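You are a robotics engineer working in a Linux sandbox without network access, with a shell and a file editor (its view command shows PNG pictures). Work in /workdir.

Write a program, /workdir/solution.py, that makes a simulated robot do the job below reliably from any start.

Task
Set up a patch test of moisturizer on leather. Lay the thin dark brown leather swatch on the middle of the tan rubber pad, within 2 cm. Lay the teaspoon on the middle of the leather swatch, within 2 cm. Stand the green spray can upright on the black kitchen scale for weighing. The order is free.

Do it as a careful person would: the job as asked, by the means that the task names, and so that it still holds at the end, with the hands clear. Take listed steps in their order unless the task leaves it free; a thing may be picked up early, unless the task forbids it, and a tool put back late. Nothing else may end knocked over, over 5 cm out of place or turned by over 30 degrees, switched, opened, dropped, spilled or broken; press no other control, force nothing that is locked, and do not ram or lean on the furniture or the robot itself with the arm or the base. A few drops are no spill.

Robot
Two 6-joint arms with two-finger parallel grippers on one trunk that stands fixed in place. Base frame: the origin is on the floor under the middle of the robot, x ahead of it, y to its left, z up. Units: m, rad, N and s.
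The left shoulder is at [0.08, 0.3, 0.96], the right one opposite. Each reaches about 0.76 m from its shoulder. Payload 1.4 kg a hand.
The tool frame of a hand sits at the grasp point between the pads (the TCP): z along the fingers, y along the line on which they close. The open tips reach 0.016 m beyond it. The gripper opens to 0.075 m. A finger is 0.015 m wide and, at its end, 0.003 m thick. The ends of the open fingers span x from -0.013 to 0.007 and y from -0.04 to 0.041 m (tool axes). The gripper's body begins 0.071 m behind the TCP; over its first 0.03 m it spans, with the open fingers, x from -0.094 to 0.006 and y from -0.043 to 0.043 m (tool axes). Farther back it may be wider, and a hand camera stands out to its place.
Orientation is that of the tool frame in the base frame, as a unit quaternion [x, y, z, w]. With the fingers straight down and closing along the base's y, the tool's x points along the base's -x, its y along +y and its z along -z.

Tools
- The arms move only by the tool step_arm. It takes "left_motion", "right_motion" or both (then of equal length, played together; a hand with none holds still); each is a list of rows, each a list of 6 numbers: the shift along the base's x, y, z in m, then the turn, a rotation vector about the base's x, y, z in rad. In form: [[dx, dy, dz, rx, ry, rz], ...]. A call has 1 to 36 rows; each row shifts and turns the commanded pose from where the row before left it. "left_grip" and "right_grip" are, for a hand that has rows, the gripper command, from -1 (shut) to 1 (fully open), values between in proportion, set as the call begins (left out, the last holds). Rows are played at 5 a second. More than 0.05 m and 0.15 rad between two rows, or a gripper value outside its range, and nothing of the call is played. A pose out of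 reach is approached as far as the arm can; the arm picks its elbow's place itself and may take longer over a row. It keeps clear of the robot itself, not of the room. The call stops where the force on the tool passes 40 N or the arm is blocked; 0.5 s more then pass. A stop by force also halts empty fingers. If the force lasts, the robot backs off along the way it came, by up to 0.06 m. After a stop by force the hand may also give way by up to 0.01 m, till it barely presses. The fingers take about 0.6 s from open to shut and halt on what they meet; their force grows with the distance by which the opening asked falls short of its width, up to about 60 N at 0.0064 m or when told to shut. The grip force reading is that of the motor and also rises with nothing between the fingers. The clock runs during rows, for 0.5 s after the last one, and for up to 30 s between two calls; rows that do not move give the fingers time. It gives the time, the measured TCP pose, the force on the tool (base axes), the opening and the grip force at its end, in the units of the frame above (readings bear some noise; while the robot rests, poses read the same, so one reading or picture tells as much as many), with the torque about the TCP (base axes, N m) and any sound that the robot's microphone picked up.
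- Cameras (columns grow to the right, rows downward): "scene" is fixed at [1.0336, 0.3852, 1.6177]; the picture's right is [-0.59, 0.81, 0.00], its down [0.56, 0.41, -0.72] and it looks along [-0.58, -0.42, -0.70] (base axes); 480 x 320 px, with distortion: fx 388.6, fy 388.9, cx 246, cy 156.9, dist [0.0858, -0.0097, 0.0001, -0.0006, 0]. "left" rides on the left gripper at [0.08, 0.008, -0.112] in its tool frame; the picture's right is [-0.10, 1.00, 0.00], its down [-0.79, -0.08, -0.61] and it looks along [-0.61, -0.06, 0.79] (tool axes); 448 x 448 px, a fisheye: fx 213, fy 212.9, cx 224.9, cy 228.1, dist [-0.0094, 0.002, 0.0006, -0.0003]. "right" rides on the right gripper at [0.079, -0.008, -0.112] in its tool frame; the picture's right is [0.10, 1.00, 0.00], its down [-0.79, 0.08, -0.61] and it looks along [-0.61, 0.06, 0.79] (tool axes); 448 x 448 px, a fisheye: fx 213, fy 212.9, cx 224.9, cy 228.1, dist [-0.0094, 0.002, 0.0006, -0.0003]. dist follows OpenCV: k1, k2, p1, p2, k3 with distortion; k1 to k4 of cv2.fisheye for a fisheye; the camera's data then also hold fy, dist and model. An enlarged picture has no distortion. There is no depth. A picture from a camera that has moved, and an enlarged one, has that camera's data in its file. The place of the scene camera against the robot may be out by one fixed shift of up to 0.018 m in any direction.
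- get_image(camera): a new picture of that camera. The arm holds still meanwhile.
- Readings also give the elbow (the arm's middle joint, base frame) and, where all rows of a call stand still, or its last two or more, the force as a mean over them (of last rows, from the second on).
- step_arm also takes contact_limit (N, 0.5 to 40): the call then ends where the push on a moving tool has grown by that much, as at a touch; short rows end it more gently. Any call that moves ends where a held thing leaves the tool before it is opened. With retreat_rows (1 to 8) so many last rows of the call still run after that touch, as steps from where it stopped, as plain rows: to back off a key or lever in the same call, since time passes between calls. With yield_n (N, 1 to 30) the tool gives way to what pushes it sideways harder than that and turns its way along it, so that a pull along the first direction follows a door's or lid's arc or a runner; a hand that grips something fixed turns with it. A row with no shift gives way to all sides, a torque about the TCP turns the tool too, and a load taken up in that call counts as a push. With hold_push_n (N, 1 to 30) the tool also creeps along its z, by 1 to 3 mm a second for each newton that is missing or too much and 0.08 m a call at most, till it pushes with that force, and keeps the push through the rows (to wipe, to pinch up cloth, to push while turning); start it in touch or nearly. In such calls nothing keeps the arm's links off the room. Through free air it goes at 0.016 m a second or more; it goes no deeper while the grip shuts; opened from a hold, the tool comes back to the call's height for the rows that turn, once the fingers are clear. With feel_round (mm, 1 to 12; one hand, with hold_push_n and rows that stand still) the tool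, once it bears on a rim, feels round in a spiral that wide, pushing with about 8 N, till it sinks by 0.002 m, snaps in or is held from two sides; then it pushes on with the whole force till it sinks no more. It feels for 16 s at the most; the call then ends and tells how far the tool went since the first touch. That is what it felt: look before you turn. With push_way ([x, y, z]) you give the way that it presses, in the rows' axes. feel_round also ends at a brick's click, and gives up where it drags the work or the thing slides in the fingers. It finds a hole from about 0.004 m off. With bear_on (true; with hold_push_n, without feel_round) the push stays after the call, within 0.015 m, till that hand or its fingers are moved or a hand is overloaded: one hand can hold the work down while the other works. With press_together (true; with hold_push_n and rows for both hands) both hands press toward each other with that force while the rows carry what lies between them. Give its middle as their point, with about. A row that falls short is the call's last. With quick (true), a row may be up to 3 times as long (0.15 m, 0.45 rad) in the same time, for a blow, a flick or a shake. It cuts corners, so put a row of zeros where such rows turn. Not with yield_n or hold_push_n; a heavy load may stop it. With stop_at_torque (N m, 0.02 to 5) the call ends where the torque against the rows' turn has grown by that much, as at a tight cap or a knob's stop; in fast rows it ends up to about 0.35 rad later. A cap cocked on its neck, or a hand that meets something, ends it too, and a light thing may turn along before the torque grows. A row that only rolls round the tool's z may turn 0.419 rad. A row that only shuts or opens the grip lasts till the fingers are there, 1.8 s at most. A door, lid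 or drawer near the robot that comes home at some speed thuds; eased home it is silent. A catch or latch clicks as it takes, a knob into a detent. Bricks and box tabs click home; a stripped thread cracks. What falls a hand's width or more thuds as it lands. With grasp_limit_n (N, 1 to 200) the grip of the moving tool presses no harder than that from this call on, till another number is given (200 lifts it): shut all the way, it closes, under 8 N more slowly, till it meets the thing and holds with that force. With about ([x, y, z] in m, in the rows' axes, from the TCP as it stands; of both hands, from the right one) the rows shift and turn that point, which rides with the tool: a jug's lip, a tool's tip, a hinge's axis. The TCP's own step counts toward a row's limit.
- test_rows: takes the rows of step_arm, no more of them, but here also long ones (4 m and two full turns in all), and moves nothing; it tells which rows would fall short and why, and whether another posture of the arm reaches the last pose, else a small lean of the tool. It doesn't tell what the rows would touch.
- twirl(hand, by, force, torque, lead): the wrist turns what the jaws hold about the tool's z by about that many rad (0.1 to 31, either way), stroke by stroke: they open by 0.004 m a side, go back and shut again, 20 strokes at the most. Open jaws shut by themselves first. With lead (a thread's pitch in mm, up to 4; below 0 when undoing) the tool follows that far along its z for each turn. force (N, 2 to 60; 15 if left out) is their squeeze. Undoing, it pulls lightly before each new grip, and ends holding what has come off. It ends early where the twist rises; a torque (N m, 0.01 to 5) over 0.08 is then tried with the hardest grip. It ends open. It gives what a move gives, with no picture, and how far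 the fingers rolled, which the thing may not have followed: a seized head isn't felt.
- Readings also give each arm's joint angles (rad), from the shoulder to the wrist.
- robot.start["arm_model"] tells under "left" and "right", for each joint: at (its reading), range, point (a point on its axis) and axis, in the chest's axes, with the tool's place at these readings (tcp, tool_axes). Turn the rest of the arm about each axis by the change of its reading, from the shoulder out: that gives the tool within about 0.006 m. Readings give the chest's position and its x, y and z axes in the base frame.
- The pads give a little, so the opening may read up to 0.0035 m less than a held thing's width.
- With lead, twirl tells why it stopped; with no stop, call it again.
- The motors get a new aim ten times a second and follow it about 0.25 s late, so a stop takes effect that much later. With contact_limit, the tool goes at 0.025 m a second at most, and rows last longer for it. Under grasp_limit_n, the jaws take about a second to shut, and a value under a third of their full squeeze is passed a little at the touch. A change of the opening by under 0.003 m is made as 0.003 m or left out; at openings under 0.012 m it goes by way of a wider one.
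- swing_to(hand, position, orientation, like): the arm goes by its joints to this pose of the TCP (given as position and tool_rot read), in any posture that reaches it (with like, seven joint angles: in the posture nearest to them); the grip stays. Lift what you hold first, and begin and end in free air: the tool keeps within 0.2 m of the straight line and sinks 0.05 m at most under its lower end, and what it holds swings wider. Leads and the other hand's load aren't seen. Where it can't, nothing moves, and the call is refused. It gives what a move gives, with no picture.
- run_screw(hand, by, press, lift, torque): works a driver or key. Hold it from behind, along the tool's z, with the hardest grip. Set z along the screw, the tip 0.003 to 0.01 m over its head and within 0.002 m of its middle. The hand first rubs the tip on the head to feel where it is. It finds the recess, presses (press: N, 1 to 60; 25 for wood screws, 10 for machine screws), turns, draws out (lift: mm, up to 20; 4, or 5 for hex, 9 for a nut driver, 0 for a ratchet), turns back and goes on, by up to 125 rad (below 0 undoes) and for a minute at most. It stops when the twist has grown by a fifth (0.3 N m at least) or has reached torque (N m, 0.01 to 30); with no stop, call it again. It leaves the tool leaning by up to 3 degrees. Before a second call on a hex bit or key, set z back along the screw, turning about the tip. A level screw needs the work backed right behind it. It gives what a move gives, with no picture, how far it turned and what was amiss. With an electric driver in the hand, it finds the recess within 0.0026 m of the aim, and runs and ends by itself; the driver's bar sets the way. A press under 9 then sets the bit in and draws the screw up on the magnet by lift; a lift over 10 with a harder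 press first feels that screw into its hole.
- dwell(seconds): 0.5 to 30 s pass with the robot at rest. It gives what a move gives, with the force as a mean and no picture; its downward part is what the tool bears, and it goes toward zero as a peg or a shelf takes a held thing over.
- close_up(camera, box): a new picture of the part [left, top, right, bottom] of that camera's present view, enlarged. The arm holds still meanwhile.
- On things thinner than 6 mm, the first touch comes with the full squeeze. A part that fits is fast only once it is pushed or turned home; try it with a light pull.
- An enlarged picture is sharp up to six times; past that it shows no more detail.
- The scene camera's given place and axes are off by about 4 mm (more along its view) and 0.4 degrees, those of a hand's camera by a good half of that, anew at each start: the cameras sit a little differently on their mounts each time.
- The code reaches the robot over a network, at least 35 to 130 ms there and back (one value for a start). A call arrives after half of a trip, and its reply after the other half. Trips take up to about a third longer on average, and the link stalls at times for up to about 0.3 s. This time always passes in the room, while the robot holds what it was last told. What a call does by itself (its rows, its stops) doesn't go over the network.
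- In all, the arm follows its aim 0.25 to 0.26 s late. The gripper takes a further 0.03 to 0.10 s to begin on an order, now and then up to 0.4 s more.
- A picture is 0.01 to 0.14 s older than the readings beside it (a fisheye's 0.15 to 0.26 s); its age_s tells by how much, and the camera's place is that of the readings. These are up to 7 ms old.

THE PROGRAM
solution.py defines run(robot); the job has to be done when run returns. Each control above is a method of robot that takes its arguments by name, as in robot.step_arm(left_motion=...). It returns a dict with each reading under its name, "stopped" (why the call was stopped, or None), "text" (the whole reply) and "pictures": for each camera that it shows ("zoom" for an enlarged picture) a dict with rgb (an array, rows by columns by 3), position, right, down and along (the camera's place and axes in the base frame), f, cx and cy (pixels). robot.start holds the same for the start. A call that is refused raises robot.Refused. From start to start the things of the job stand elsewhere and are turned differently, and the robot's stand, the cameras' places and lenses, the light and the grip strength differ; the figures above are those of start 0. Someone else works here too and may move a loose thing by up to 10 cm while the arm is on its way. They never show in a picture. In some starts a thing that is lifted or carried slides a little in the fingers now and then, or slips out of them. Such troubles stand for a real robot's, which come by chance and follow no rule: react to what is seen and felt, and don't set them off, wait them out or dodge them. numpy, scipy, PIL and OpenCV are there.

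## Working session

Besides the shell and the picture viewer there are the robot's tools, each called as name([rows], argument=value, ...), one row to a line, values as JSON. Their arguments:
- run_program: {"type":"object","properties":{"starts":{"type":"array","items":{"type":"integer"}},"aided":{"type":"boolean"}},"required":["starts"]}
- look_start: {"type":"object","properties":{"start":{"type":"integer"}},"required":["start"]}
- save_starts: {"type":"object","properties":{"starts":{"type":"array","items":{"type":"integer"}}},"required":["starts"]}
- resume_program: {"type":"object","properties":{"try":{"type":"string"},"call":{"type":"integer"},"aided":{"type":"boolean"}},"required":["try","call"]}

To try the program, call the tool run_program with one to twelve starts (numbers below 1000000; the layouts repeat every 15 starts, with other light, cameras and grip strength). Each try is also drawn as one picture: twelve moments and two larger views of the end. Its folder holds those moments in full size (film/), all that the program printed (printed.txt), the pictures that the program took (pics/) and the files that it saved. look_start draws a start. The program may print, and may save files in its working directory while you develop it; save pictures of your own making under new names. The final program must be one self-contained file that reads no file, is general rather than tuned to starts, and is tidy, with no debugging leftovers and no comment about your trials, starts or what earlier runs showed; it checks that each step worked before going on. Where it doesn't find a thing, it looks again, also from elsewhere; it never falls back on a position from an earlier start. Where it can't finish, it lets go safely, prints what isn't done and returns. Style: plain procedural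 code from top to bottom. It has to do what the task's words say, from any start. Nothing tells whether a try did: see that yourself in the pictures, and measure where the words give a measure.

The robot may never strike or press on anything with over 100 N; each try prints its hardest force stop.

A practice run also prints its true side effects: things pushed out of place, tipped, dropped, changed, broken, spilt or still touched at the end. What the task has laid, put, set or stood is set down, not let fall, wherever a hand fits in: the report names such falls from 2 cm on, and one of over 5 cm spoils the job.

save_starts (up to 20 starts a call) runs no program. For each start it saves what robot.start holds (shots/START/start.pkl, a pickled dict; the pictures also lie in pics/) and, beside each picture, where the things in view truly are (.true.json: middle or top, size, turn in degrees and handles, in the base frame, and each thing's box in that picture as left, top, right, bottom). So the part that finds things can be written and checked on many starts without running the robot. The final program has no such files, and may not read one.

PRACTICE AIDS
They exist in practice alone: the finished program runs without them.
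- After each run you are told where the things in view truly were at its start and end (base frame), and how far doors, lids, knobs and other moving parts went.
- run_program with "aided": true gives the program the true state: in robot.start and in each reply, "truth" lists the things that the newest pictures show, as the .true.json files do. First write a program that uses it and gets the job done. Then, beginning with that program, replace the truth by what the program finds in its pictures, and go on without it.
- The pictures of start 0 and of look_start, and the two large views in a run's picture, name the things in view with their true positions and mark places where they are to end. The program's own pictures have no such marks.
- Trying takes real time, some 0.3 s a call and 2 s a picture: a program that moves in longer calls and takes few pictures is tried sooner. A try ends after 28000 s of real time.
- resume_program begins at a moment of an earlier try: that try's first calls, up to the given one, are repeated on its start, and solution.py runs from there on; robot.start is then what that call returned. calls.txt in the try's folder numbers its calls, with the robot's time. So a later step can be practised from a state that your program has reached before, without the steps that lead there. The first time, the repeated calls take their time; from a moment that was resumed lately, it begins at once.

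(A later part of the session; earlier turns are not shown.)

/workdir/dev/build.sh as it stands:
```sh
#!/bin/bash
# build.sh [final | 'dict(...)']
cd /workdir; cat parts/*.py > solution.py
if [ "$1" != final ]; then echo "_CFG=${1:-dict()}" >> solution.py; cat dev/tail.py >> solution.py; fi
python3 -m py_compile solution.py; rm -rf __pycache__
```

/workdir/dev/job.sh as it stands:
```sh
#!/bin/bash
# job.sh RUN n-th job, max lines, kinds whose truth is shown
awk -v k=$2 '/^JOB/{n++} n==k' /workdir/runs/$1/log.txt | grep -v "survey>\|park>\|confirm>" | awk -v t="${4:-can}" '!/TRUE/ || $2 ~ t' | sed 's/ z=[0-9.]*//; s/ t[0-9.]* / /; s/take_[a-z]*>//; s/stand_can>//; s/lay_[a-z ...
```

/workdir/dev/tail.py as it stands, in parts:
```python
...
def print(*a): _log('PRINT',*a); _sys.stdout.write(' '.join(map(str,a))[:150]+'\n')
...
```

```bash
cd /workdir && dev/job.sh 029_start307 4 200 spoon 150 | sed -n '/lay_spoon\|travel/,$p' | grep -v "fit#.*zoom" | tail -62
```

```text
c117 travel l n11 d=[224 -200 -103] p=[522 149 981] F=[-6.2, 3.5, -1.1] gap=0.045/0.1 
  fit#64 hand locate_hand pad=0.75 scale=0.43 swatch=0.77 can=0.78 spoon=0.98 at [391 161 1006] d=[3 7 2] rot=[ 0.8  0.2 -3.5]
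  fit#65 hand locate_hand spoon=0.97 at [565 145 915] d=[2 0 -1] rot=[-0.  0.  0.]
c119 move l n7 d=[28 -2 -31] p=[546 145 952] F=[-5.5, 2.2, -1.0] gap=0.0281/0.0 
  fit#66 hand locate_hand pad=0.71 scale=0.47 swatch=0.76 can=0.76 spoon=0.95 at [411 151 976] d=[-0 3 1] rot=[ 0.  -0.  -0.1]
  fit#67 hand locate_hand spoon=0.95 at [562 151 915] d=[0 0 -0] rot=[-0.   0.   0.2]
  between 0.8
c121 lower l n2 d=[0 1 -4] p=[548 143 952] F=[-2.1, -0.3, 0.5] gap=0.0281/0.0 
c122 lower l n2 d=[-1 0 -4] p=[547 143 948] F=[0.1, -1.6, 1.7] gap=0.0281/0.2 
c123 lower l n2 d=[-1 1 -4] p=[547 144 944] F=[-0.5, -0.7, 2.0] gap=0.0281/0.1 
c124 lower l n2 d=[-0 1 -4] p=[547 145 942] F=[0.0, -1.3, 2.2] gap=0.0281/0.0 
c125 lower l n2 d=[-0 1 -4] p=[547 146 938] F=[0.1, -0.4, 1.5] gap=0.0281/0.1 
c126 lower l n2 d=[-0 1 -4] p=[547 146 933] F=[0.9, -0.8, 1.7] gap=0.0281/0.1 
c127 lower l n2 d=[-0 1 -4] p=[547 147 929] F=[-0.2, -1.4, 2.5] gap=0.0281/0.0 
c128 lower l n2 d=[0 0 -4] p=[547 147 929] F=[-1.4, -1.3, 3.9] gap=0.0281/0.1 
c129 lower l n2 d=[0 0 -4] p=[547 147 928] F=[-1.0, -0.6, 5.8] gap=0.0278/0.1 
c130 lower l n2 d=[0 0 -4] p=[547 147 928] F=[-0.1, -0.8, 7.7] gap=0.0278/0.0 
c131 take_spoon l n2 d=[0 0 8] p=[547 147 928] F=[-2.3, 0.3, 2.5] gap=0.0281/0.2 
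  fit#68 hand locate_hand pad=0.47 scale=0.29 swatch=0.38 can=0.78 spoon=0.72 at [410 150 950] d=[-2 -0 1] rot=[ 0.4  0.4 -0.2]
  fit#69 hand locate_hand spoon=0.74 at [561 148 914] d=[1 -0 -0] rot=[-0.  -0.  -0.1]
  fit#70 hand locate_hand spoon=0.73 at [562 147 914] d=[1 -0 -0] rot=[-0.6 -0.1 -0.1]
c133 grip l n7 d=[0 0 0] p=[549 146 928] F=[-2.36, 0.43, 1.59] gap=0.0055/26.6 
    TRUE spoon [0.561, 0.149, 0.921] 1.0 8 [0.912, 0.93]
c134 move l n4 d=[0 0 40] p=[545 148 947] F=[1.3, -0.4, -1.7] gap=0.0055/26.8 
    TRUE spoon [0.557, 0.151, 0.938] 1.0 9 [0.926, 0.95]
c135 move l n3 d=[3 -2 22] p=[549 147 968] F=[0.9, -1.4, -2.0] gap=0.0055/26.6 
    TRUE spoon [0.561, 0.149, 0.96] 1.0 8 [0.951, 0.97]
  fit#71 hand see_load spoon=0.60 at [549 146 967] d=[0 -1 -1] rot=[ 0.4 -0.3 -0.4]
c137 travel l n18 d=[-12 -211 10] p=[540 -61 993] F=[-5.2, 4.6, -2.2] gap=0.0055/26.9 
    TRUE spoon [0.551, -0.061, 0.983] -28.0 7 [0.973, 0.993]
c138 travel>move l n3 d=[-3 -3 -15] p=[536 -65 979] F=[-4.3, 4.0, -1.0] gap=0.0055/25.8 
    TRUE spoon [0.547, -0.064, 0.968] -29.0 8 [0.957, 0.979]
  fit#72 hand locate_hand pad=0.95 scale=0.30 swatch=0.90 can=0.33 at [422 0 997] d=[1 -7 -1] rot=[-0.2 -1.7  0.1]
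  fit#73 hand locate_hand swatch=0.76 at [551 -78 928] d=[-1 -1 -1] rot=[-0.1  0.1  0.3]
  fit#74 hand see_load spoon=0.54 at [534 -56 975] d=[-2 1 -2] rot=[2.4 3.  0.2]
c141 lower l n2 d=[1 -2 -8] p=[536 -59 971] F=[0.1, -0.1, 2.4] gap=0.0055/26.5 
    TRUE spoon [0.548, -0.066, 0.963] -29.0 8 [0.952, 0.974]
c142 lower l n2 d=[1 -1 -4] p=[536 -60 966] F=[-2.9, 1.1, -0.3] gap=0.0057/26.6 
    TRUE spoon [0.548, -0.067, 0.957] -29.0 8 [0.946, 0.969]
c143 lower l n2 d=[1 -2 -4] p=[537 -62 960] F=[-4.7, 3.6, -0.3] gap=0.0057/27.8 
    TRUE spoon [0.549, -0.069, 0.951] -29.0 8 [0.939, 0.963]
c144 lower l n2 d=[1 -2 -4] p=[538 -64 952] F=[-5.8, 4.9, -2.7] gap=0.0057/27.1 
    TRUE spoon [0.549, -0.07, 0.943] -29.0 8 [0.931, 0.956]
c145 lower l n2 d=[1 -2 -4] p=[539 -65 951] F=[-4.8, 4.9, -1.4] gap=0.0055/26.2 
    TRUE spoon [0.551, -0.071, 0.942] -29.0 8 [0.93, 0.954]
c146 lower l n2 d=[0 -1 -4] p=[540 -66 949] F=[-3.7, 2.9, -0.8] gap=0.0055/26.7 
    TRUE spoon [0.552, -0.073, 0.94] -29.0 8 [0.929, 0.952]
c147 lower l n2 d=[0 0 -4] p=[541 -68 946] F=[1.6, -0.2, 1.5] gap=0.0055/26.6 
    TRUE spoon [0.553, -0.075, 0.937] -29.0 8 [0.925, 0.948]
c148 lower l n2 d=[0 0 -4] p=[543 -70 945] F=[1.6, -1.7, 1.4] gap=0.0055/27.1 
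    TRUE spoon [0.555, -0.076, 0.936] -29.0 7 [0.926, 0.946]
c149 lower l n2 d=[0 0 -4] p=[546 -72 944] F=[4.7, -3.9, 3.2] gap=0.0057/27.6 
    TRUE spoon [0.558, -0.079, 0.935] -29.0 7 [0.926, 0.944]
c150 lower l n2 d=[0 0 -4] p=[547 -73 944] F=[5.8, -4.6, 4.4] gap=0.0055/26.4 
    TRUE spoon [0.559, -0.08, 0.935] -29.0 7 [0.926, 0.944]
c151 let_go l n3 d=[0 0 0] p=[547 -73 944] F=[1.52, -0.7, 2.34] gap=0.0237/0.1 
    TRUE spoon [0.559, -0.08, 0.935] -29.0 2 [0.927, 0.943]
c152 let_go>withdraw>move l n8 d=[-41 23 64] p=[503 -48 987] F=[5.1, -2.3, 0.9] gap=0.0237/0.0 
    TRUE spoon [0.559, -0.08, 0.935] -29.0 5 [0.927, 0.943]
c153 let_go>withdraw>move l n3 d=[3 -1 21] p=[503 -47 1002] F=[4.2, -2.5, 0.4] gap=0.0237/0.0 
bias {'left': '[-6 3 -5]', 'right': '[9 -1 -9]'}
```

```bash
cd /workdir && dev/build.sh final && cmp solution.py dev/final_v1.py && echo same && wc -l solution.py && grep -n "open(\|import \|truth\|pickle" solution.py
```

```text
same
1550 solution.py
7:import itertools
9:import cv2
10:import numpy as np
11:from scipy.spatial import ConvexHull
12:from scipy.spatial.transform import Rotation
```

run_program(starts=[407,408,409,410,411,412,413,414,415,416,417,418])

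```text
start 407: the program ran to its end; ended at 132 s after 117 calls; force stops 0; side effects: none; picture: runs/030_start407/film.png
truly, at the start (base frame, m): dry leather swatch middle [0.46, -0.12, 1.01], turned -90.0 degrees; silicone swatch pad middle [0.466, 0.029, 0.92], turned 97.0 degrees; teaspoon middle [0.442, 0.189, 0.921], turned 0.0 degrees; aloe moisturizer spray middle [0.473, -0.283, 1.009], turned -141.0 degrees; kitchen scale pan top [0.68, -0.135, 0.932], turned 0.0 degrees; aloe spray collar middle [0.473, -0.283, 1.111], turned to 0.0 degrees (shut 0.0, open 35.0); aloe spray button middle [0.473, -0.283, 1.126], slid to -0.0 (shut 0.0, open 0.004); envelope middle [0.695, 0.335, 0.914], its own corners [[0.605, 0.43, 0.914], [0.687, 0.204, 0.917], [0.785, 0.24, 0.917], [0.703, 0.466, 0.914]], 100% lying open; cotton bud pot middle [0.46, -0.12, 0.961], turned -90.0 degrees
truly, at the end (base frame, m): dry leather swatch middle [0.469, 0.034, 0.927], turned -73.0 degrees; silicone swatch pad middle [0.466, 0.029, 0.92], turned 97.0 degrees; teaspoon middle [0.469, 0.034, 0.935], turned -8.0 degrees; aloe moisturizer spray middle [0.688, -0.143, 1.027], turned -126.0 degrees; kitchen scale pan top [0.68, -0.135, 0.932], turned 0.0 degrees; cotton bud pot middle [0.46, -0.12, 0.962], turned -90.0 degrees; envelope middle [0.695, 0.335, 0.914], its own corners [[0.605, 0.43, 0.914], [0.687, 0.204, 0.917], [0.785, 0.24, 0.917], [0.703, 0.466, 0.914]], 100% lying open; aloe spray collar middle [0.688, -0.143, 1.129], turned to 0.0 degrees (shut 0.0, open 35.0); aloe spray button middle [0.688, -0.143, 1.144], slid to -0.0 (shut 0.0, open 0.004)
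truly, parts that move: aloe spray collar turns from 0 (shut) to 35 (open) degrees: 0 at the start, 0 to 0 on the way, 0 at the end; aloe spray button slides from 0 (shut) to 4 (open) mm: -0 at the start, -0 to -0 on the way, -0 at the end; kitchen scale tare button slides from 0 (shut) to 2 (open) mm: -0 at the start, -0 to -0 on the way, -0 at the end

start 408: the program ran to its end; ended at 165 s after 128 calls; force stops 0; side effects: none; picture: runs/030_start408/film.png
truly, at the start (base frame, m): dry leather swatch middle [0.61, -0.07, 1.01], turned -90.0 degrees; silicone swatch pad middle [0.54, 0.117, 0.92], turned -82.0 degrees; teaspoon middle [0.561, 0.407, 0.921], turned 0.0 degrees; aloe moisturizer spray middle [0.561, -0.272, 1.009], turned 38.0 degrees; kitchen scale pan top [0.751, -0.032, 0.932], turned 0.0 degrees; aloe spray collar middle [0.561, -0.272, 1.111], turned to 0.0 degrees (shut 0.0, open 35.0); aloe spray button middle [0.561, -0.272, 1.126], slid to -0.0 (shut 0.0, open 0.004); cotton bud pot middle [0.61, -0.07, 0.961], turned -90.0 degrees
truly, at the end (base frame, m): dry leather swatch middle [0.543, 0.11, 0.927], turned -81.0 degrees; silicone swatch pad middle [0.539, 0.116, 0.92], turned -82.0 degrees; teaspoon middle [0.542, 0.109, 0.935], turned -21.0 degrees; aloe moisturizer spray middle [0.74, -0.061, 1.027], turned 76.0 degrees; kitchen scale pan top [0.751, -0.032, 0.932], turned 0.0 degrees; cotton bud pot middle [0.61, -0.07, 0.962], turned -90.0 degrees
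truly, parts that move: aloe spray collar turns from 0 (shut) to 35 (open) degrees: 0 at the start, 0 to 0 on the way, 0 at the end; aloe spray button slides from 0 (shut) to 4 (open) mm: -0 at the start, -0 to -0 on the way, -0 at the end; kitchen scale tare button slides from 0 (shut) to 2 (open) mm: -0 at the start, -0 to -0 on the way, -0 at the end

start 409: the program ran to its end; ended at 140 s after 124 calls; force stops 0; side effects: none; picture: runs/030_start409/film.png
truly, at the start (base frame, m): dry leather swatch middle [0.46, -0.12, 1.01], turned -90.0 degrees; silicone swatch pad middle [0.429, 0.117, 0.92], turned -73.0 degrees; teaspoon middle [0.523, 0.321, 0.921], turned 0.0 degrees; aloe moisturizer spray middle [0.449, -0.313, 1.009], turned -124.0 degrees; kitchen scale pan top [0.68, -0.105, 0.932], turned 0.0 degrees; aloe spray collar middle [0.449, -0.313, 1.111], turned to 0.0 degrees (shut 0.0, open 35.0); aloe spray button middle [0.449, -0.313, 1.126], slid to -0.0 (shut 0.0, open 0.004); envelope middle [0.695, 0.335, 0.914], its own corners [[0.605, 0.43, 0.914], [0.687, 0.204, 0.917], [0.785, 0.24, 0.917], [0.703, 0.466, 0.914]], 100% lying open; cotton bud pot middle [0.46, -0.12, 0.961], turned -90.0 degrees
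truly, at the end (base frame, m): dry leather swatch middle [0.429, 0.119, 0.927], turned -89.0 degrees; silicone swatch pad middle [0.429, 0.117, 0.92], turned -73.0 degrees; teaspoon middle [0.429, 0.119, 0.935], turned 10.0 degrees; aloe moisturizer spray middle [0.685, -0.105, 1.028], turned -96.0 degrees; kitchen scale pan top [0.68, -0.105, 0.932], turned 0.0 degrees; cotton bud pot middle [0.46, -0.12, 0.962], turned -90.0 degrees; envelope middle [0.695, 0.335, 0.914], its own corners [[0.605, 0.43, 0.914], [0.687, 0.204, 0.917], [0.785, 0.24, 0.917], [0.703, 0.466, 0.914]], 100% lying open
truly, parts that move: aloe spray collar turns from 0 (shut) to 35 (open) degrees: 0 at the start, 0 to 0 on the way, 0 at the end; aloe spray button slides from 0 (shut) to 4 (open) mm: -0 at the start, -0 to -0 on the way, -0 at the end; kitchen scale tare button slides from 0 (shut) to 2 (open) mm: -0 at the start, -0 to -0 on the way, -0 at the end

start 410: the program ran to its end; ended at 141 s after 122 calls; force stops 0; side effects: none; picture: runs/030_start410/film.png
truly, at the start (base frame, m): dry leather swatch middle [0.46, -0.12, 1.01], turned -90.0 degrees; silicone swatch pad middle [0.384, 0.105, 0.92], turned -99.0 degrees; teaspoon middle [0.438, 0.38, 0.921], turned 0.0 degrees; aloe moisturizer spray middle [0.522, -0.343, 1.009], turned -174.0 degrees; kitchen scale pan top [0.646, -0.082, 0.932], turned 0.0 degrees; aloe spray collar middle [0.522, -0.343, 1.111], turned to 0.0 degrees (shut 0.0, open 35.0); aloe spray button middle [0.522, -0.343, 1.126], slid to -0.0 (shut 0.0, open 0.004); envelope middle [0.695, 0.335, 0.914], its own corners [[0.605, 0.43, 0.914], [0.687, 0.204, 0.917], [0.785, 0.24, 0.917], [0.703, 0.466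, 0.914]], 100% lying open; cotton bud pot middle [0.46, -0.12, 0.961], turned -90.0 degrees
truly, at the end (base frame, m): dry leather swatch middle [0.384, 0.106, 0.927], turned -93.0 degrees; silicone swatch pad middle [0.384, 0.105, 0.92], turned -99.0 degrees; teaspoon middle [0.386, 0.112, 0.935], turned -29.0 degrees; aloe moisturizer spray middle [0.649, -0.084, 1.027], turned -133.0 degrees; kitchen scale pan top [0.646, -0.082, 0.932], turned 0.0 degrees; cotton bud pot middle [0.46, -0.12, 0.962], turned -90.0 degrees; envelope middle [0.695, 0.335, 0.914], its own corners [[0.605, 0.43, 0.914], [0.687, 0.204, 0.917], [0.785, 0.24, 0.917], [0.703, 0.466, 0.914]], 100% lying open; aloe spray collar middle [0.649, -0.084, 1.129], turned to 0.0 degrees (shut 0.0, open 35.0); aloe spray button middle [0.649, -0.084, 1.144], slid to -0.0 (shut 0.0, open 0.004)
truly, parts that move: aloe spray collar turns from 0 (shut) to 35 (open) degrees: 0 at the start, 0 to 0 on the way, 0 at the end; aloe spray button slides from 0 (shut) to 4 (open) mm: -0 at the start, -0 to -0 on the way, -0 at the end; kitchen scale tare button slides from 0 (shut) to 2 (open) mm: -0 at the start, -0 to -0 on the way, -0 at the end

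start 411: the program ran to its end; ended at 198 s after 175 calls; force stops 0; side effects: none; picture: runs/030_start411/film.png
truly, at the start (base frame, m): dry leather swatch middle [0.46, -0.12, 1.01], turned -90.0 degrees; silicone swatch pad middle [0.438, 0.092, 0.92], turned 22.0 degrees; teaspoon middle [0.449, 0.321, 0.921], turned 0.0 degrees; aloe moisturizer spray middle [0.462, -0.291, 1.009], turned 63.0 degrees; kitchen scale pan top [0.714, -0.082, 0.932], turned 0.0 degrees; aloe spray collar middle [0.462, -0.291, 1.111], turned to 0.0 degrees (shut 0.0, open 35.0); aloe spray button middle [0.462, -0.291, 1.126], slid to -0.0 (shut 0.0, open 0.004); cotton bud pot middle [0.46, -0.12, 0.961], turned -90.0 degrees
truly, at the end (base frame, m): dry leather swatch middle [0.438, 0.093, 0.927], turned -91.0 degrees; silicone swatch pad middle [0.438, 0.092, 0.92], turned 22.0 degrees; teaspoon middle [0.435, 0.092, 0.935], turned -23.0 degrees; aloe moisturizer spray middle [0.715, -0.091, 1.027], turned 80.0 degrees; kitchen scale pan top [0.714, -0.082, 0.932], turned 0.0 degrees; cotton bud pot middle [0.46, -0.12, 0.962], turned -90.0 degrees; envelope middle [0.695, 0.335, 0.914], its own corners [[0.605, 0.43, 0.914], [0.687, 0.204, 0.917], [0.785, 0.24, 0.917], [0.703, 0.466, 0.914]], 100% lying open
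truly, parts that move: aloe spray collar turns from 0 (shut) to 35 (open) degrees: 0 at the start, 0 to 0 on the way, 0 at the end; aloe spray button slides from 0 (shut) to 4 (open) mm: -0 at the start, -0 to -0 on the way, -0 at the end; kitchen scale tare button slides from 0 (shut) to 2 (open) mm: -0 at the start, -0 to -0 on the way, -0 at the end
the left hand does not see the spoon where it should be

start 412: the program ran to its end; ended at 163 s after 128 calls; force stops 0; side effects: none; picture: runs/030_start412/film.png
truly, at the start (base frame, m): dry leather swatch middle [0.61, -0.27, 1.01], turned -90.0 degrees; silicone swatch pad middle [0.549, -0.07, 0.92], turned 80.0 degrees; teaspoon middle [0.561, 0.15, 0.921], turned 0.0 degrees; aloe moisturizer spray middle [0.612, -0.43, 1.009], turned 142.0 degrees; kitchen scale pan top [0.83, -0.186, 0.932], turned 0.0 degrees; cotton bud pot middle [0.61, -0.27, 0.961], turned -90.0 degrees; aloe spray collar middle [0.612, -0.43, 1.111], turned to 0.0 degrees (shut 0.0, open 35.0); aloe spray button middle [0.612, -0.43, 1.126], slid to -0.0 (shut 0.0, open 0.004); kitchen scale middle [0.83, -0.204, 0.923], turned 0.0 degrees
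truly, at the end (base frame, m): dry leather swatch middle [0.553, -0.07, 0.927], turned -90.0 degrees; silicone swatch pad middle [0.549, -0.07, 0.92], turned 80.0 degrees; teaspoon middle [0.559, -0.076, 0.935], turned -30.0 degrees; aloe moisturizer spray middle [0.789, -0.189, 1.027], turned 153.0 degrees; kitchen scale pan top [0.83, -0.186, 0.932], turned 0.0 degrees; cotton bud pot middle [0.61, -0.27, 0.962], turned -90.0 degrees
truly, parts that move: aloe spray collar turns from 0 (shut) to 35 (open) degrees: 0 at the start, 0 to 0 on the way, 0 at the end; aloe spray button slides from 0 (shut) to 4 (open) mm: -0 at the start, -0 to -0 on the way, -0 at the end; kitchen scale tare button slides from 0 (shut) to 2 (open) mm: -0 at the start, -0 to -0 on the way, -0 at the end

start 413: the program ran to its end; ended at 143 s after 123 calls; force stops 0; side effects: none; picture: runs/030_start413/film.png
truly, at the start (base frame, m): dry leather swatch middle [0.61, -0.17, 1.01], turned -90.0 degrees; silicone swatch pad middle [0.558, 0.035, 0.92], turned 111.0 degrees; teaspoon middle [0.609, 0.298, 0.921], turned 0.0 degrees; aloe moisturizer spray middle [0.57, -0.382, 1.009], turned 98.0 degrees; kitchen scale pan top [0.83, -0.163, 0.932], turned 0.0 degrees; cotton bud pot middle [0.61, -0.17, 0.961], turned -90.0 degrees; aloe spray collar middle [0.57, -0.382, 1.111], turned to 0.0 degrees (shut 0.0, open 35.0); aloe spray button middle [0.57, -0.382, 1.126], slid to -0.0 (shut 0.0, open 0.004); envelope middle [0.845, 0.285, 0.914], its own corners [[0.755, 0.38, 0.914], [0.837, 0.154, 0.917], [0.935, 0.19, 0.917], [0.853, 0.416, 0.914]], 100% lying open
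truly, at the end (base frame, m): dry leather swatch middle [0.557, 0.033, 0.927], turned -65.0 degrees; silicone swatch pad middle [0.558, 0.035, 0.92], turned 111.0 degrees; teaspoon middle [0.554, 0.032, 0.935], turned -9.0 degrees; aloe moisturizer spray middle [0.784, -0.185, 1.027], turned 131.0 degrees; kitchen scale pan top [0.83, -0.163, 0.932], turned 0.0 degrees; cotton bud pot middle [0.61, -0.17, 0.962], turned -90.0 degrees
truly, parts that move: aloe spray collar turns from 0 (shut) to 35 (open) degrees: 0 at the start, 0 to 0 on the way, 0 at the end; aloe spray button slides from 0 (shut) to 4 (open) mm: -0 at the start, -0 to -0 on the way, -0 at the end; kitchen scale tare button slides from 0 (shut) to 2 (open) mm: -0 at the start, -0 to -0 on the way, -0 at the end

start 414: the program ran to its end; ended at 142 s after 129 calls; force stops 0; side effects: none; picture: runs/030_start414/film.png
truly, at the start (base frame, m): dry leather swatch middle [0.51, -0.07, 1.01], turned -90.0 degrees; silicone swatch pad middle [0.512, 0.235, 0.92], turned -67.0 degrees; teaspoon middle [0.44, 0.449, 0.921], turned 0.0 degrees; aloe moisturizer spray middle [0.569, -0.302, 1.009], turned -76.0 degrees; kitchen scale pan top [0.73, 0.011, 0.932], turned 0.0 degrees; aloe spray collar middle [0.569, -0.302, 1.111], turned to 0.0 degrees (shut 0.0, open 35.0); aloe spray button middle [0.569, -0.302, 1.126], slid to -0.0 (shut 0.0, open 0.004); cotton bud pot middle [0.51, -0.07, 0.961], turned -90.0 degrees
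truly, at the end (base frame, m): dry leather swatch middle [0.51, 0.235, 0.927], turned -66.0 degrees; silicone swatch pad middle [0.512, 0.235, 0.92], turned -67.0 degrees; teaspoon middle [0.513, 0.236, 0.935], turned 0.0 degrees; aloe moisturizer spray middle [0.713, 0.005, 1.027], turned -37.0 degrees; kitchen scale pan top [0.73, 0.011, 0.932], turned 0.0 degrees; cotton bud pot middle [0.51, -0.07, 0.962], turned -90.0 degrees
truly, parts that move: aloe spray collar turns from 0 (shut) to 35 (open) degrees: 0 at the start, 0 to 0 on the way, 0 at the end; aloe spray button slides from 0 (shut) to 4 (open) mm: -0 at the start, -0 to -0 on the way, -0 at the end; kitchen scale tare button slides from 0 (shut) to 2 (open) mm: -0 at the start, -0 to -0 on the way, -0 at the end

start 415: the program ran to its end; ended at 148 s after 132 calls; force stops 0; side effects: none; picture: runs/030_start415/film.png
truly, at the start (base frame, m): dry leather swatch middle [0.61, -0.07, 1.01], turned -90.0 degrees; silicone swatch pad middle [0.528, 0.122, 0.92], turned 93.0 degrees; teaspoon middle [0.522, 0.234, 0.921], turned 0.0 degrees; aloe moisturizer spray middle [0.688, -0.257, 1.009], turned 15.0 degrees; kitchen scale pan top [0.764, -0.032, 0.932], turned 0.0 degrees; cotton bud pot middle [0.61, -0.07, 0.961], turned -90.0 degrees; aloe spray collar middle [0.688, -0.257, 1.111], turned to 0.0 degrees (shut 0.0, open 35.0); aloe spray button middle [0.688, -0.257, 1.126], slid to -0.0 (shut 0.0, open 0.004); kitchen scale middle [0.764, -0.05, 0.923], turned 0.0 degrees
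truly, at the end (base frame, m): dry leather swatch middle [0.532, 0.127, 0.927], turned -90.0 degrees; silicone swatch pad middle [0.528, 0.122, 0.92], turned 93.0 degrees; teaspoon middle [0.531, 0.129, 0.935], turned 0.0 degrees; aloe moisturizer spray middle [0.754, -0.065, 1.027], turned 53.0 degrees; kitchen scale pan top [0.764, -0.032, 0.932], turned 0.0 degrees; cotton bud pot middle [0.61, -0.07, 0.962], turned -90.0 degrees
truly, parts that move: aloe spray collar turns from 0 (shut) to 35 (open) degrees: 0 at the start, 0 to 0 on the way, 0 at the end; aloe spray button slides from 0 (shut) to 4 (open) mm: -0 at the start, -0 to -0 on the way, -0 at the end; kitchen scale tare button slides from 0 (shut) to 2 (open) mm: -0 at the start, -0 to -0 on the way, -0 at the end

start 416: the program ran to its end; ended at 151 s after 134 calls; force stops 0; side effects: none; picture: runs/030_start416/film.png
truly, at the start (base frame, m): dry leather swatch middle [0.61, -0.17, 1.01], turned -90.0 degrees; silicone swatch pad middle [0.552, 0.13, 0.92], turned 92.0 degrees; teaspoon middle [0.526, 0.309, 0.921], turned 0.0 degrees; aloe moisturizer spray middle [0.559, -0.279, 1.009], turned 1.0 degrees; kitchen scale pan top [0.796, -0.132, 0.932], turned 0.0 degrees; cotton bud pot middle [0.61, -0.17, 0.961], turned -90.0 degrees; aloe spray collar middle [0.559, -0.279, 1.111], turned to 0.0 degrees (shut 0.0, open 35.0); aloe spray button middle [0.559, -0.279, 1.126], slid to -0.0 (shut 0.0, open 0.004); envelope middle [0.845, 0.285, 0.914], its own corners [[0.755, 0.38, 0.914], [0.837, 0.154, 0.917], [0.935, 0.19, 0.917], [0.853, 0.416, 0.914]], 100% lying open
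truly, at the end (base frame, m): dry leather swatch middle [0.553, 0.131, 0.927], turned -77.0 degrees; silicone swatch pad middle [0.552, 0.13, 0.92], turned 92.0 degrees; teaspoon middle [0.562, 0.127, 0.935], turned -17.0 degrees; aloe moisturizer spray middle [0.784, -0.167, 1.027], turned 27.0 degrees; kitchen scale pan top [0.796, -0.132, 0.932], turned 0.0 degrees; cotton bud pot middle [0.61, -0.17, 0.962], turned -90.0 degrees
truly, parts that move: aloe spray collar turns from 0 (shut) to 35 (open) degrees: 0 at the start, 0 to 0 on the way, 0 at the end; aloe spray button slides from 0 (shut) to 4 (open) mm: -0 at the start, -0 to -0 on the way, -0 at the end; kitchen scale tare button slides from 0 (shut) to 2 (open) mm: -0 at the start, -0 to -0 on the way, -0 at the end

start 417: the program ran to its end; ended at 160 s after 135 calls; force stops 0; side effects: none; picture: runs/030_start417/film.png
truly, at the start (base frame, m): dry leather swatch middle [0.61, -0.07, 1.01], turned -90.0 degrees; silicone swatch pad middle [0.54, 0.207, 0.92], turned 152.0 degrees; teaspoon middle [0.588, 0.42, 0.921], turned 0.0 degrees; aloe moisturizer spray middle [0.646, -0.329, 1.009], turned 152.0 degrees; kitchen scale pan top [0.761, -0.032, 0.932], turned 0.0 degrees; cotton bud pot middle [0.61, -0.07, 0.961], turned -90.0 degrees; aloe spray collar middle [0.646, -0.329, 1.111], turned to 0.0 degrees (shut 0.0, open 35.0); aloe spray button middle [0.646, -0.329, 1.126], slid to -0.0 (shut 0.0, open 0.004); kitchen scale middle [0.761, -0.05, 0.923], turned 0.0 degrees
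truly, at the end (base frame, m): dry leather swatch middle [0.541, 0.206, 0.927], turned -59.0 degrees; silicone swatch pad middle [0.54, 0.207, 0.92], turned 152.0 degrees; teaspoon middle [0.544, 0.204, 0.935], turned 1.0 degrees; aloe moisturizer spray middle [0.735, -0.054, 1.027], turned -164.0 degrees; kitchen scale pan top [0.761, -0.032, 0.932], turned 0.0 degrees; cotton bud pot middle [0.61, -0.07, 0.962], turned -90.0 degrees
truly, parts that move: aloe spray collar turns from 0 (shut) to 35 (open) degrees: 0 at the start, 0 to 0 on the way, 0 at the end; aloe spray button slides from 0 (shut) to 4 (open) mm: -0 at the start, -0 to -0 on the way, -0 at the end; kitchen scale tare button slides from 0 (shut) to 2 (open) mm: -0 at the start, -0 to -0 on the way, -0 at the end

start 418: the program ran to its end; ended at 226 s after 217 calls; force stops 0; side effects: none; picture: runs/030_start418/film.png
truly, at the start (base frame, m): dry leather swatch middle [0.46, -0.07, 1.01], turned -90.0 degrees; silicone swatch pad middle [0.455, 0.137, 0.92], turned 102.0 degrees; teaspoon middle [0.459, 0.371, 0.921], turned 0.0 degrees; aloe moisturizer spray middle [0.41, -0.192, 1.009], turned -149.0 degrees; kitchen scale pan top [0.68, -0.065, 0.932], turned 0.0 degrees; aloe spray collar middle [0.41, -0.192, 1.111], turned to 0.0 degrees (shut 0.0, open 35.0); aloe spray button middle [0.41, -0.192, 1.126], slid to -0.0 (shut 0.0, open 0.004); cotton bud pot middle [0.46, -0.07, 0.961], turned -90.0 degrees; envelope middle [0.695, 0.385, 0.914], its own corners [[0.605, 0.48, 0.914], [0.687, 0.254, 0.917], [0.785, 0.29, 0.917], [0.703, 0.516, 0.914]], 100% lying open
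truly, at the end (base frame, m): dry leather swatch middle [0.454, 0.133, 0.927], turned -74.0 degrees; silicone swatch pad middle [0.455, 0.137, 0.92], turned 101.0 degrees; teaspoon middle [0.457, 0.135, 0.935], turned -15.0 degrees; aloe moisturizer spray middle [0.689, -0.065, 1.027], turned -145.0 degrees; kitchen scale pan top [0.68, -0.065, 0.932], turned 0.0 degrees; envelope middle [0.695, 0.385, 0.914], its own corners [[0.605, 0.48, 0.914], [0.687, 0.254, 0.917], [0.785, 0.29, 0.917], [0.703, 0.516, 0.914]], 100% lying open
truly, parts that move: aloe spray collar turns from 0 (shut) to 35 (open) degrees: 0 at the start, 0 to 0 on the way, 0 at the end; aloe spray button slides from 0 (shut) to 4 (open) mm: -0 at the start, -0 to -0 on the way, -0 at the end; kitchen scale tare button slides from 0 (shut) to 2 (open) mm: -0 at the start, -0 to -0 on the way, -0 at the end
the left hand does not see the spoon where it should be
```

View /workdir/runs/030_start418/film.png

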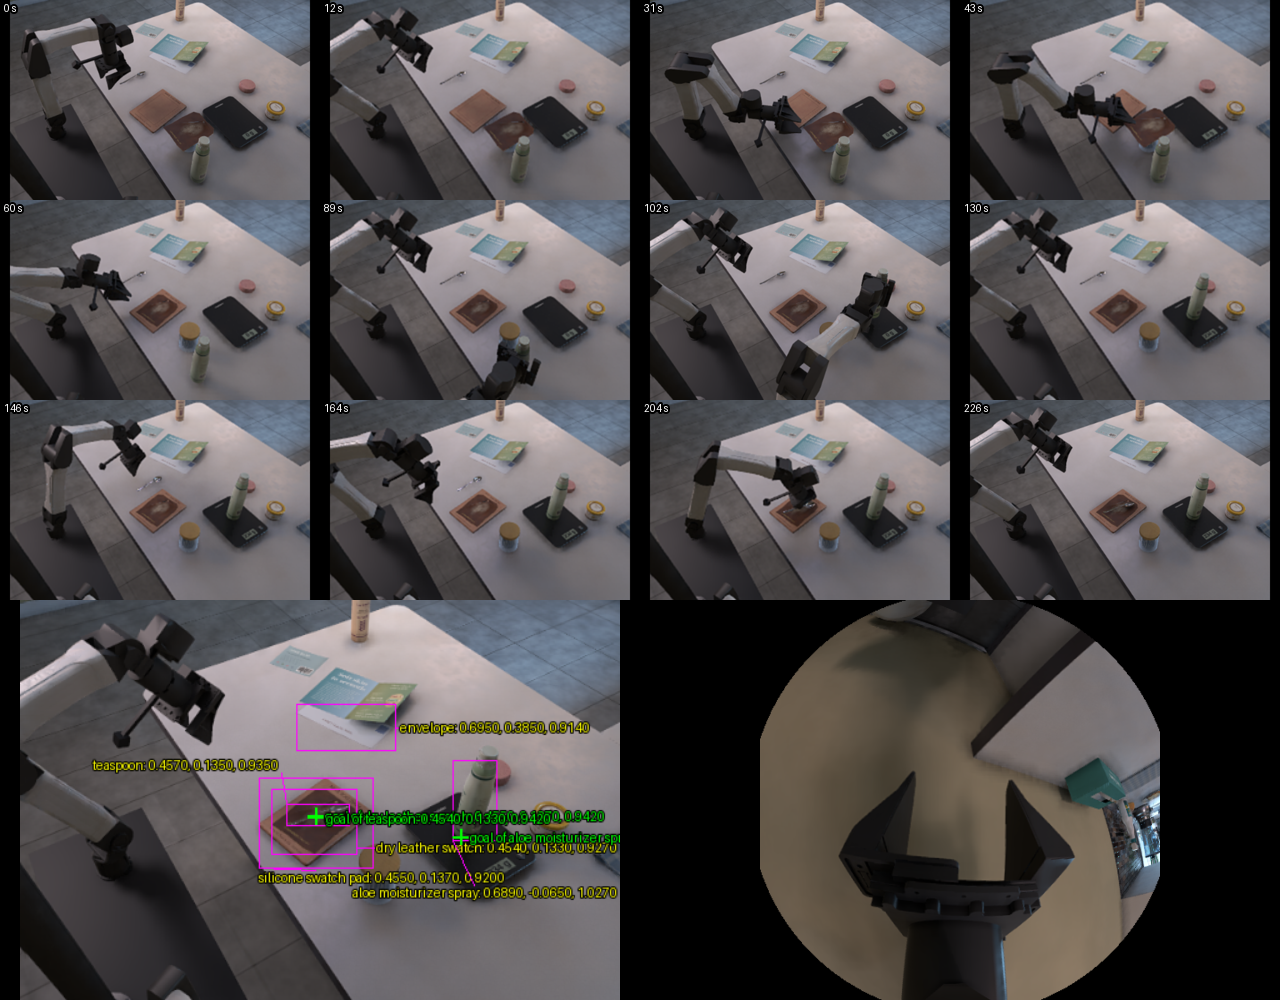

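```bash
cd /workdir && cmp solution.py dev/final_v1.py && echo same; cat runs/030_start418/printed.txt; cut -c1-150 runs/030_start418/calls.txt | sed -n '95,217p'
```

```text
same
the left hand does not see the spoon where it should be
95 101.9 s get_image
96 102.0 s close_up
97 102.6 s close_up
98 102.8 s close_up
99 103.1 s close_up
100 103.3 s get_image
101 103.6 s close_up
102 105.0 s step_arm
103 106.0 s step_arm
104 107.0 s step_arm
105 108.0 s step_arm
106 109.0 s step_arm
107 110.0 s step_arm
108 111.1 s step_arm
109 112.1 s step_arm
110 113.1 s step_arm
111 114.1 s step_arm
112 115.1 s step_arm
113 116.1 s step_arm
114 117.2 s step_arm
115 118.2 s step_arm
116 119.2 s step_arm
117 119.3 s close_up
118 122.1 s step_arm
119 124.1 s step_arm
120 130.0 s step_arm
121 130.1 s get_image
122 130.2 s close_up
123 130.5 s close_up
124 130.7 s close_up
125 131.8 s close_up
126 132.1 s close_up
127 132.5 s close_up
128 132.9 s close_up
129 133.3 s close_up
130 133.7 s close_up
131 134.1 s close_up
132 134.4 s close_up
133 134.7 s close_up
134 137.9 s step_arm
135 138.0 s get_image
136 138.4 s get_image
137 141.4 s step_arm
138 143.3 s step_arm
139 143.6 s get_image
140 146.4 s step_arm
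141 147.4 s step_arm
142 147.5 s get_image
143 149.9 s step_arm
144 152.3 s step_arm
145 154.1 s step_arm
146 154.2 s get_image
147 154.3 s close_up
148 154.6 s close_up
149 154.8 s close_up
150 155.9 s close_up
151 156.3 s close_up
152 156.7 s close_up
153 157.0 s close_up
154 157.4 s close_up
155 157.8 s close_up
156 158.1 s close_up
157 158.3 s close_up
158 159.0 s close_up
159 160.8 s close_up
160 164.0 s step_arm
161 164.1 s get_image
162 164.5 s get_image
163 167.5 s step_arm
164 169.8 s step_arm
165 169.9 s get_image
166 172.6 s step_arm
167 172.7 s get_image
168 174.4 s step_arm
169 175.4 s step_arm
170 176.4 s step_arm
171 177.4 s step_arm
172 178.4 s step_arm
173 179.4 s step_arm
174 180.5 s step_arm
175 181.5 s step_arm
176 182.5 s step_arm
177 182.6 s get_image
178 186.4 s step_arm
179 187.8 s step_arm
180 189.1 s step_arm
181 189.2 s get_image
182 193.4 s step_arm
183 194.4 s step_arm
184 194.5 s get_image
185 195.1 s get_image
186 196.4 s step_arm
187 197.4 s step_arm
188 198.5 s step_arm
189 199.5 s step_arm
190 200.5 s step_arm
191 201.5 s step_arm
192 202.6 s step_arm
193 203.6 s step_arm
194 204.6 s step_arm
195 205.7 s step_arm
196 206.7 s step_arm
197 208.6 s step_arm
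198 210.8 s step_arm
199 212.2 s step_arm
200 214.8 s step_arm
201 214.9 s get_image
202 215.1 s close_up
203 215.3 s close_up
204 215.6 s close_up
205 216.7 s close_up
206 217.1 s close_up
207 217.4 s close_up
208 217.8 s close_up
209 218.1 s close_up
210 218.5 s close_up
211 219.0 s close_up
212 219.4 s close_up
213 219.6 s close_up
214 222.7 s step_arm
215 222.8 s get_image
216 223.3 s get_image
217 226.2 s step_arm
```

```bash
cd /workdir && ls runs/030_start418/pics | tr '\n' ' ' | cut -c1-3000; echo; cut -c1-100 runs/030_start418/calls.txt | sed -n '1,94p' | awk '{printf "%s:%s ", $1, substr($4,1,5)}'
```

```text
000_left.json 000_left.png 000_right.json 000_right.png 000_scene.json 000_scene.png 004_scene.json 004_scene.png 005_zoom.json 005_zoom.png 006_zoom.json 006_zoom.png 007_zoom.json 007_zoom.png 008_zoom.json 008_zoom.png 009_zoom.json 009_zoom.png 010_zoom.json 010_zoom.png 011_zoom.json 011_zoom.png 012_zoom.json 012_zoom.png 013_zoom.json 013_zoom.png 014_zoom.json 014_zoom.png 017_left.json 017_left.png 018_left.json 018_left.png 022_zoom.json 022_zoom.png 023_scene.json 023_scene.png 024_zoom.json 024_zoom.png 025_zoom.json 025_zoom.png 026_zoom.json 026_zoom.png 027_zoom.json 027_zoom.png 028_zoom.json 028_zoom.png 029_zoom.json 029_zoom.png 030_zoom.json 030_zoom.png 031_left.json 031_left.png 034_zoom.json 034_zoom.png 035_scene.json 035_scene.png 036_zoom.json 036_zoom.png 037_zoom.json 037_zoom.png 038_zoom.json 038_zoom.png 039_zoom.json 039_zoom.png 040_zoom.json 040_zoom.png 041_zoom.json 041_zoom.png 042_zoom.json 042_zoom.png 046_zoom.json 046_zoom.png 047_scene.json 047_scene.png 048_zoom.json 048_zoom.png 049_zoom.json 049_zoom.png 050_zoom.json 050_zoom.png 051_zoom.json 051_zoom.png 052_zoom.json 052_zoom.png 060_zoom.json 060_zoom.png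 061_left.json 061_left.png 062_zoom.json 062_zoom.png 064_zoom.json 064_zoom.png 065_zoom.json 065_zoom.png 068_zoom.json 068_zoom.png 074_scene.json 074_scene.png 075_zoom.json 075_zoom.png 076_zoom.json 076_zoom.png 077_zoom.json 077_zoom.png 078_zoom.json 078_zoom.png 079_zoom.json 079_zoom.png 080_zoom.json 080_zoom.png 081_zoom.json 081_zoom.png 082_zoom.json 082_zoom.png 083_zoom.json 083_zoom.png 084_zoom.json 084_zoom.png 085_zoom.json 085_zoom.png 088_left.json 088_left.png 089_left.json 089_left.png 093_right.json 093_right.png 096_right.json 096_right.png 100_right.json 100_right.png 108_zoom.json 108_zoom.png 109_scene.json 109_scene.png 110_zoom.json 110_zoom.png 111_zoom.json 111_zoom.png 112_zoom.json 112_zoom.png 113_zoom.json 113_zoom.png 114_right.json 114_right.png 115_zoom.json 115_zoom.png 133_zoom.json 133_zoom.png 139_scene.json 139_scene.png 140_zoom.json 140_zoom.png 141_zoom.json 141_zoom.png 142_zoom.json 142_zoom.png 143_zoom.json 143_zoom.png 144_zoom.json 144_zoom.png 145_zoom.json 145_zoom.png 146_zoom.json 146_zoom.png 147_zoom.json 147_zoom.png 148_zoom.json 148_zoom.png 149_zoom.json 149_zoom.png 150_zoom.json 150_zoom.png 151_zoom.json 151_zoom.png 154_left.json 154_left.png 155_left.json 155_left.png 158_left.json 158_left.png 162_left.json 162_left.png 167_scene.json 167_scene.png 168_zoom.json 168_zoom.png 169_zoom.json 169_zoom.png 170_zoom.json 170_zoom.png 171_zoom.json 171_zoom.png 172_zoom.json 172_zoom.png 173_zoom.json 173_zoom.png 174_zoom.json 174_zoom.png 175_zoom.json 175_zoom.png 176_zoom.json 176_zoom.png 177_zoom.json 177_zoom.png 178_zoom.json 178_zoom.png 179_zoom.json 179_zoom.png 180_zoom.json 180_zoom.png 183_left.json 183_left.png 184_left.json 184_left.png 187_left.json 187_left.png 190_left.json 190_left.png 201_left.json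 201_left.png 20

1:step_ 2:step_ 3:get_i 4:close 5:close 6:close 7:close 8:close 9:close 10:close 11:close 12:close 13:close 14:step_ 15:get_i 16:get_i 17:step_ 18:step_ 19:close 20:get_i 21:close 22:close 23:close 24:close 25:close 26:close 27:close 28:get_i 29:step_ 30:close 31:get_i 32:close 33:close 34:close 35:close 36:close 37:close 38:close 39:step_ 40:step_ 41:close 42:get_i 43:close 44:close 45:close 46:close 47:close 48:step_ 49:step_ 50:step_ 51:step_ 52:step_ 53:close 54:get_i 55:close 56:step_ 57:close 58:close 59:step_ 60:close 61:step_ 62:step_ 63:step_ 64:step_ 65:get_i 66:close 67:close 68:close 69:close 70:close 71:close 72:close 73:close 74:close 75:close 76:close 77:step_ 78:get_i 79:get_i 80:step_ 81:step_ 82:get_i 83:step_ 84:step_ 85:get_i 86:step_ 87:step_ 88:get_i 89:step_ 90:step_ 91:step_ 92:step_ 93:step_ 94:close 
```

```bash
cd /workdir && python3 - <<'E'
from PIL import Image
import glob
d='runs/030_start418/pics/'
names=['139_scene']+[f'{n}_zoom' for n in range(140,152)]
W=Image.new('RGB',(5*300,3*240))
for k,n in enumerate(names):
    im=Image.open(d+n+'.png'); print(n,im.size); im.thumbnail((298,238)); W.paste(im,((k%5)*300,(k//5)*240))
W.save('dev/m.png')
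E
cat runs/030_start418/pics/144_zoom.json; cat runs/030_start418/pics/139_scene.json
```

```text
139_scene (480, 320)
140_zoom (480, 320)
141_zoom (480, 320)
142_zoom (480, 320)
143_zoom (480, 320)
144_zoom (480, 320)
145_zoom (480, 320)
146_zoom (480, 320)
147_zoom (480, 320)
148_zoom (480, 320)
149_zoom (480, 320)
150_zoom (480, 320)
151_zoom (480, 320)
{"position": [0.0841, -0.4925, 1.7919], "right": [0.8398, -0.5429, 0.0], "down": [-0.3961, -0.6127, -0.6838], "along": [0.3713, 0.5743, -0.7296], "f": 1851.8, "cx": 265.7, "cy": 73.2, "age_s": 0.096}{"position": [0.0841, -0.4925, 1.7919], "right": [0.8398, -0.5429, 0.0], "down": [-0.3961, -0.6127, -0.6838], "along": [0.3713, 0.5743, -0.7296], "f": 427.6, "cx": 246.0, "cy": 156.9, "fy": 428.0, "dist": [0.0858, -0.0097, 0.0001, -0.0006, 0], "model": "radial", "age_s": 0.112}
```

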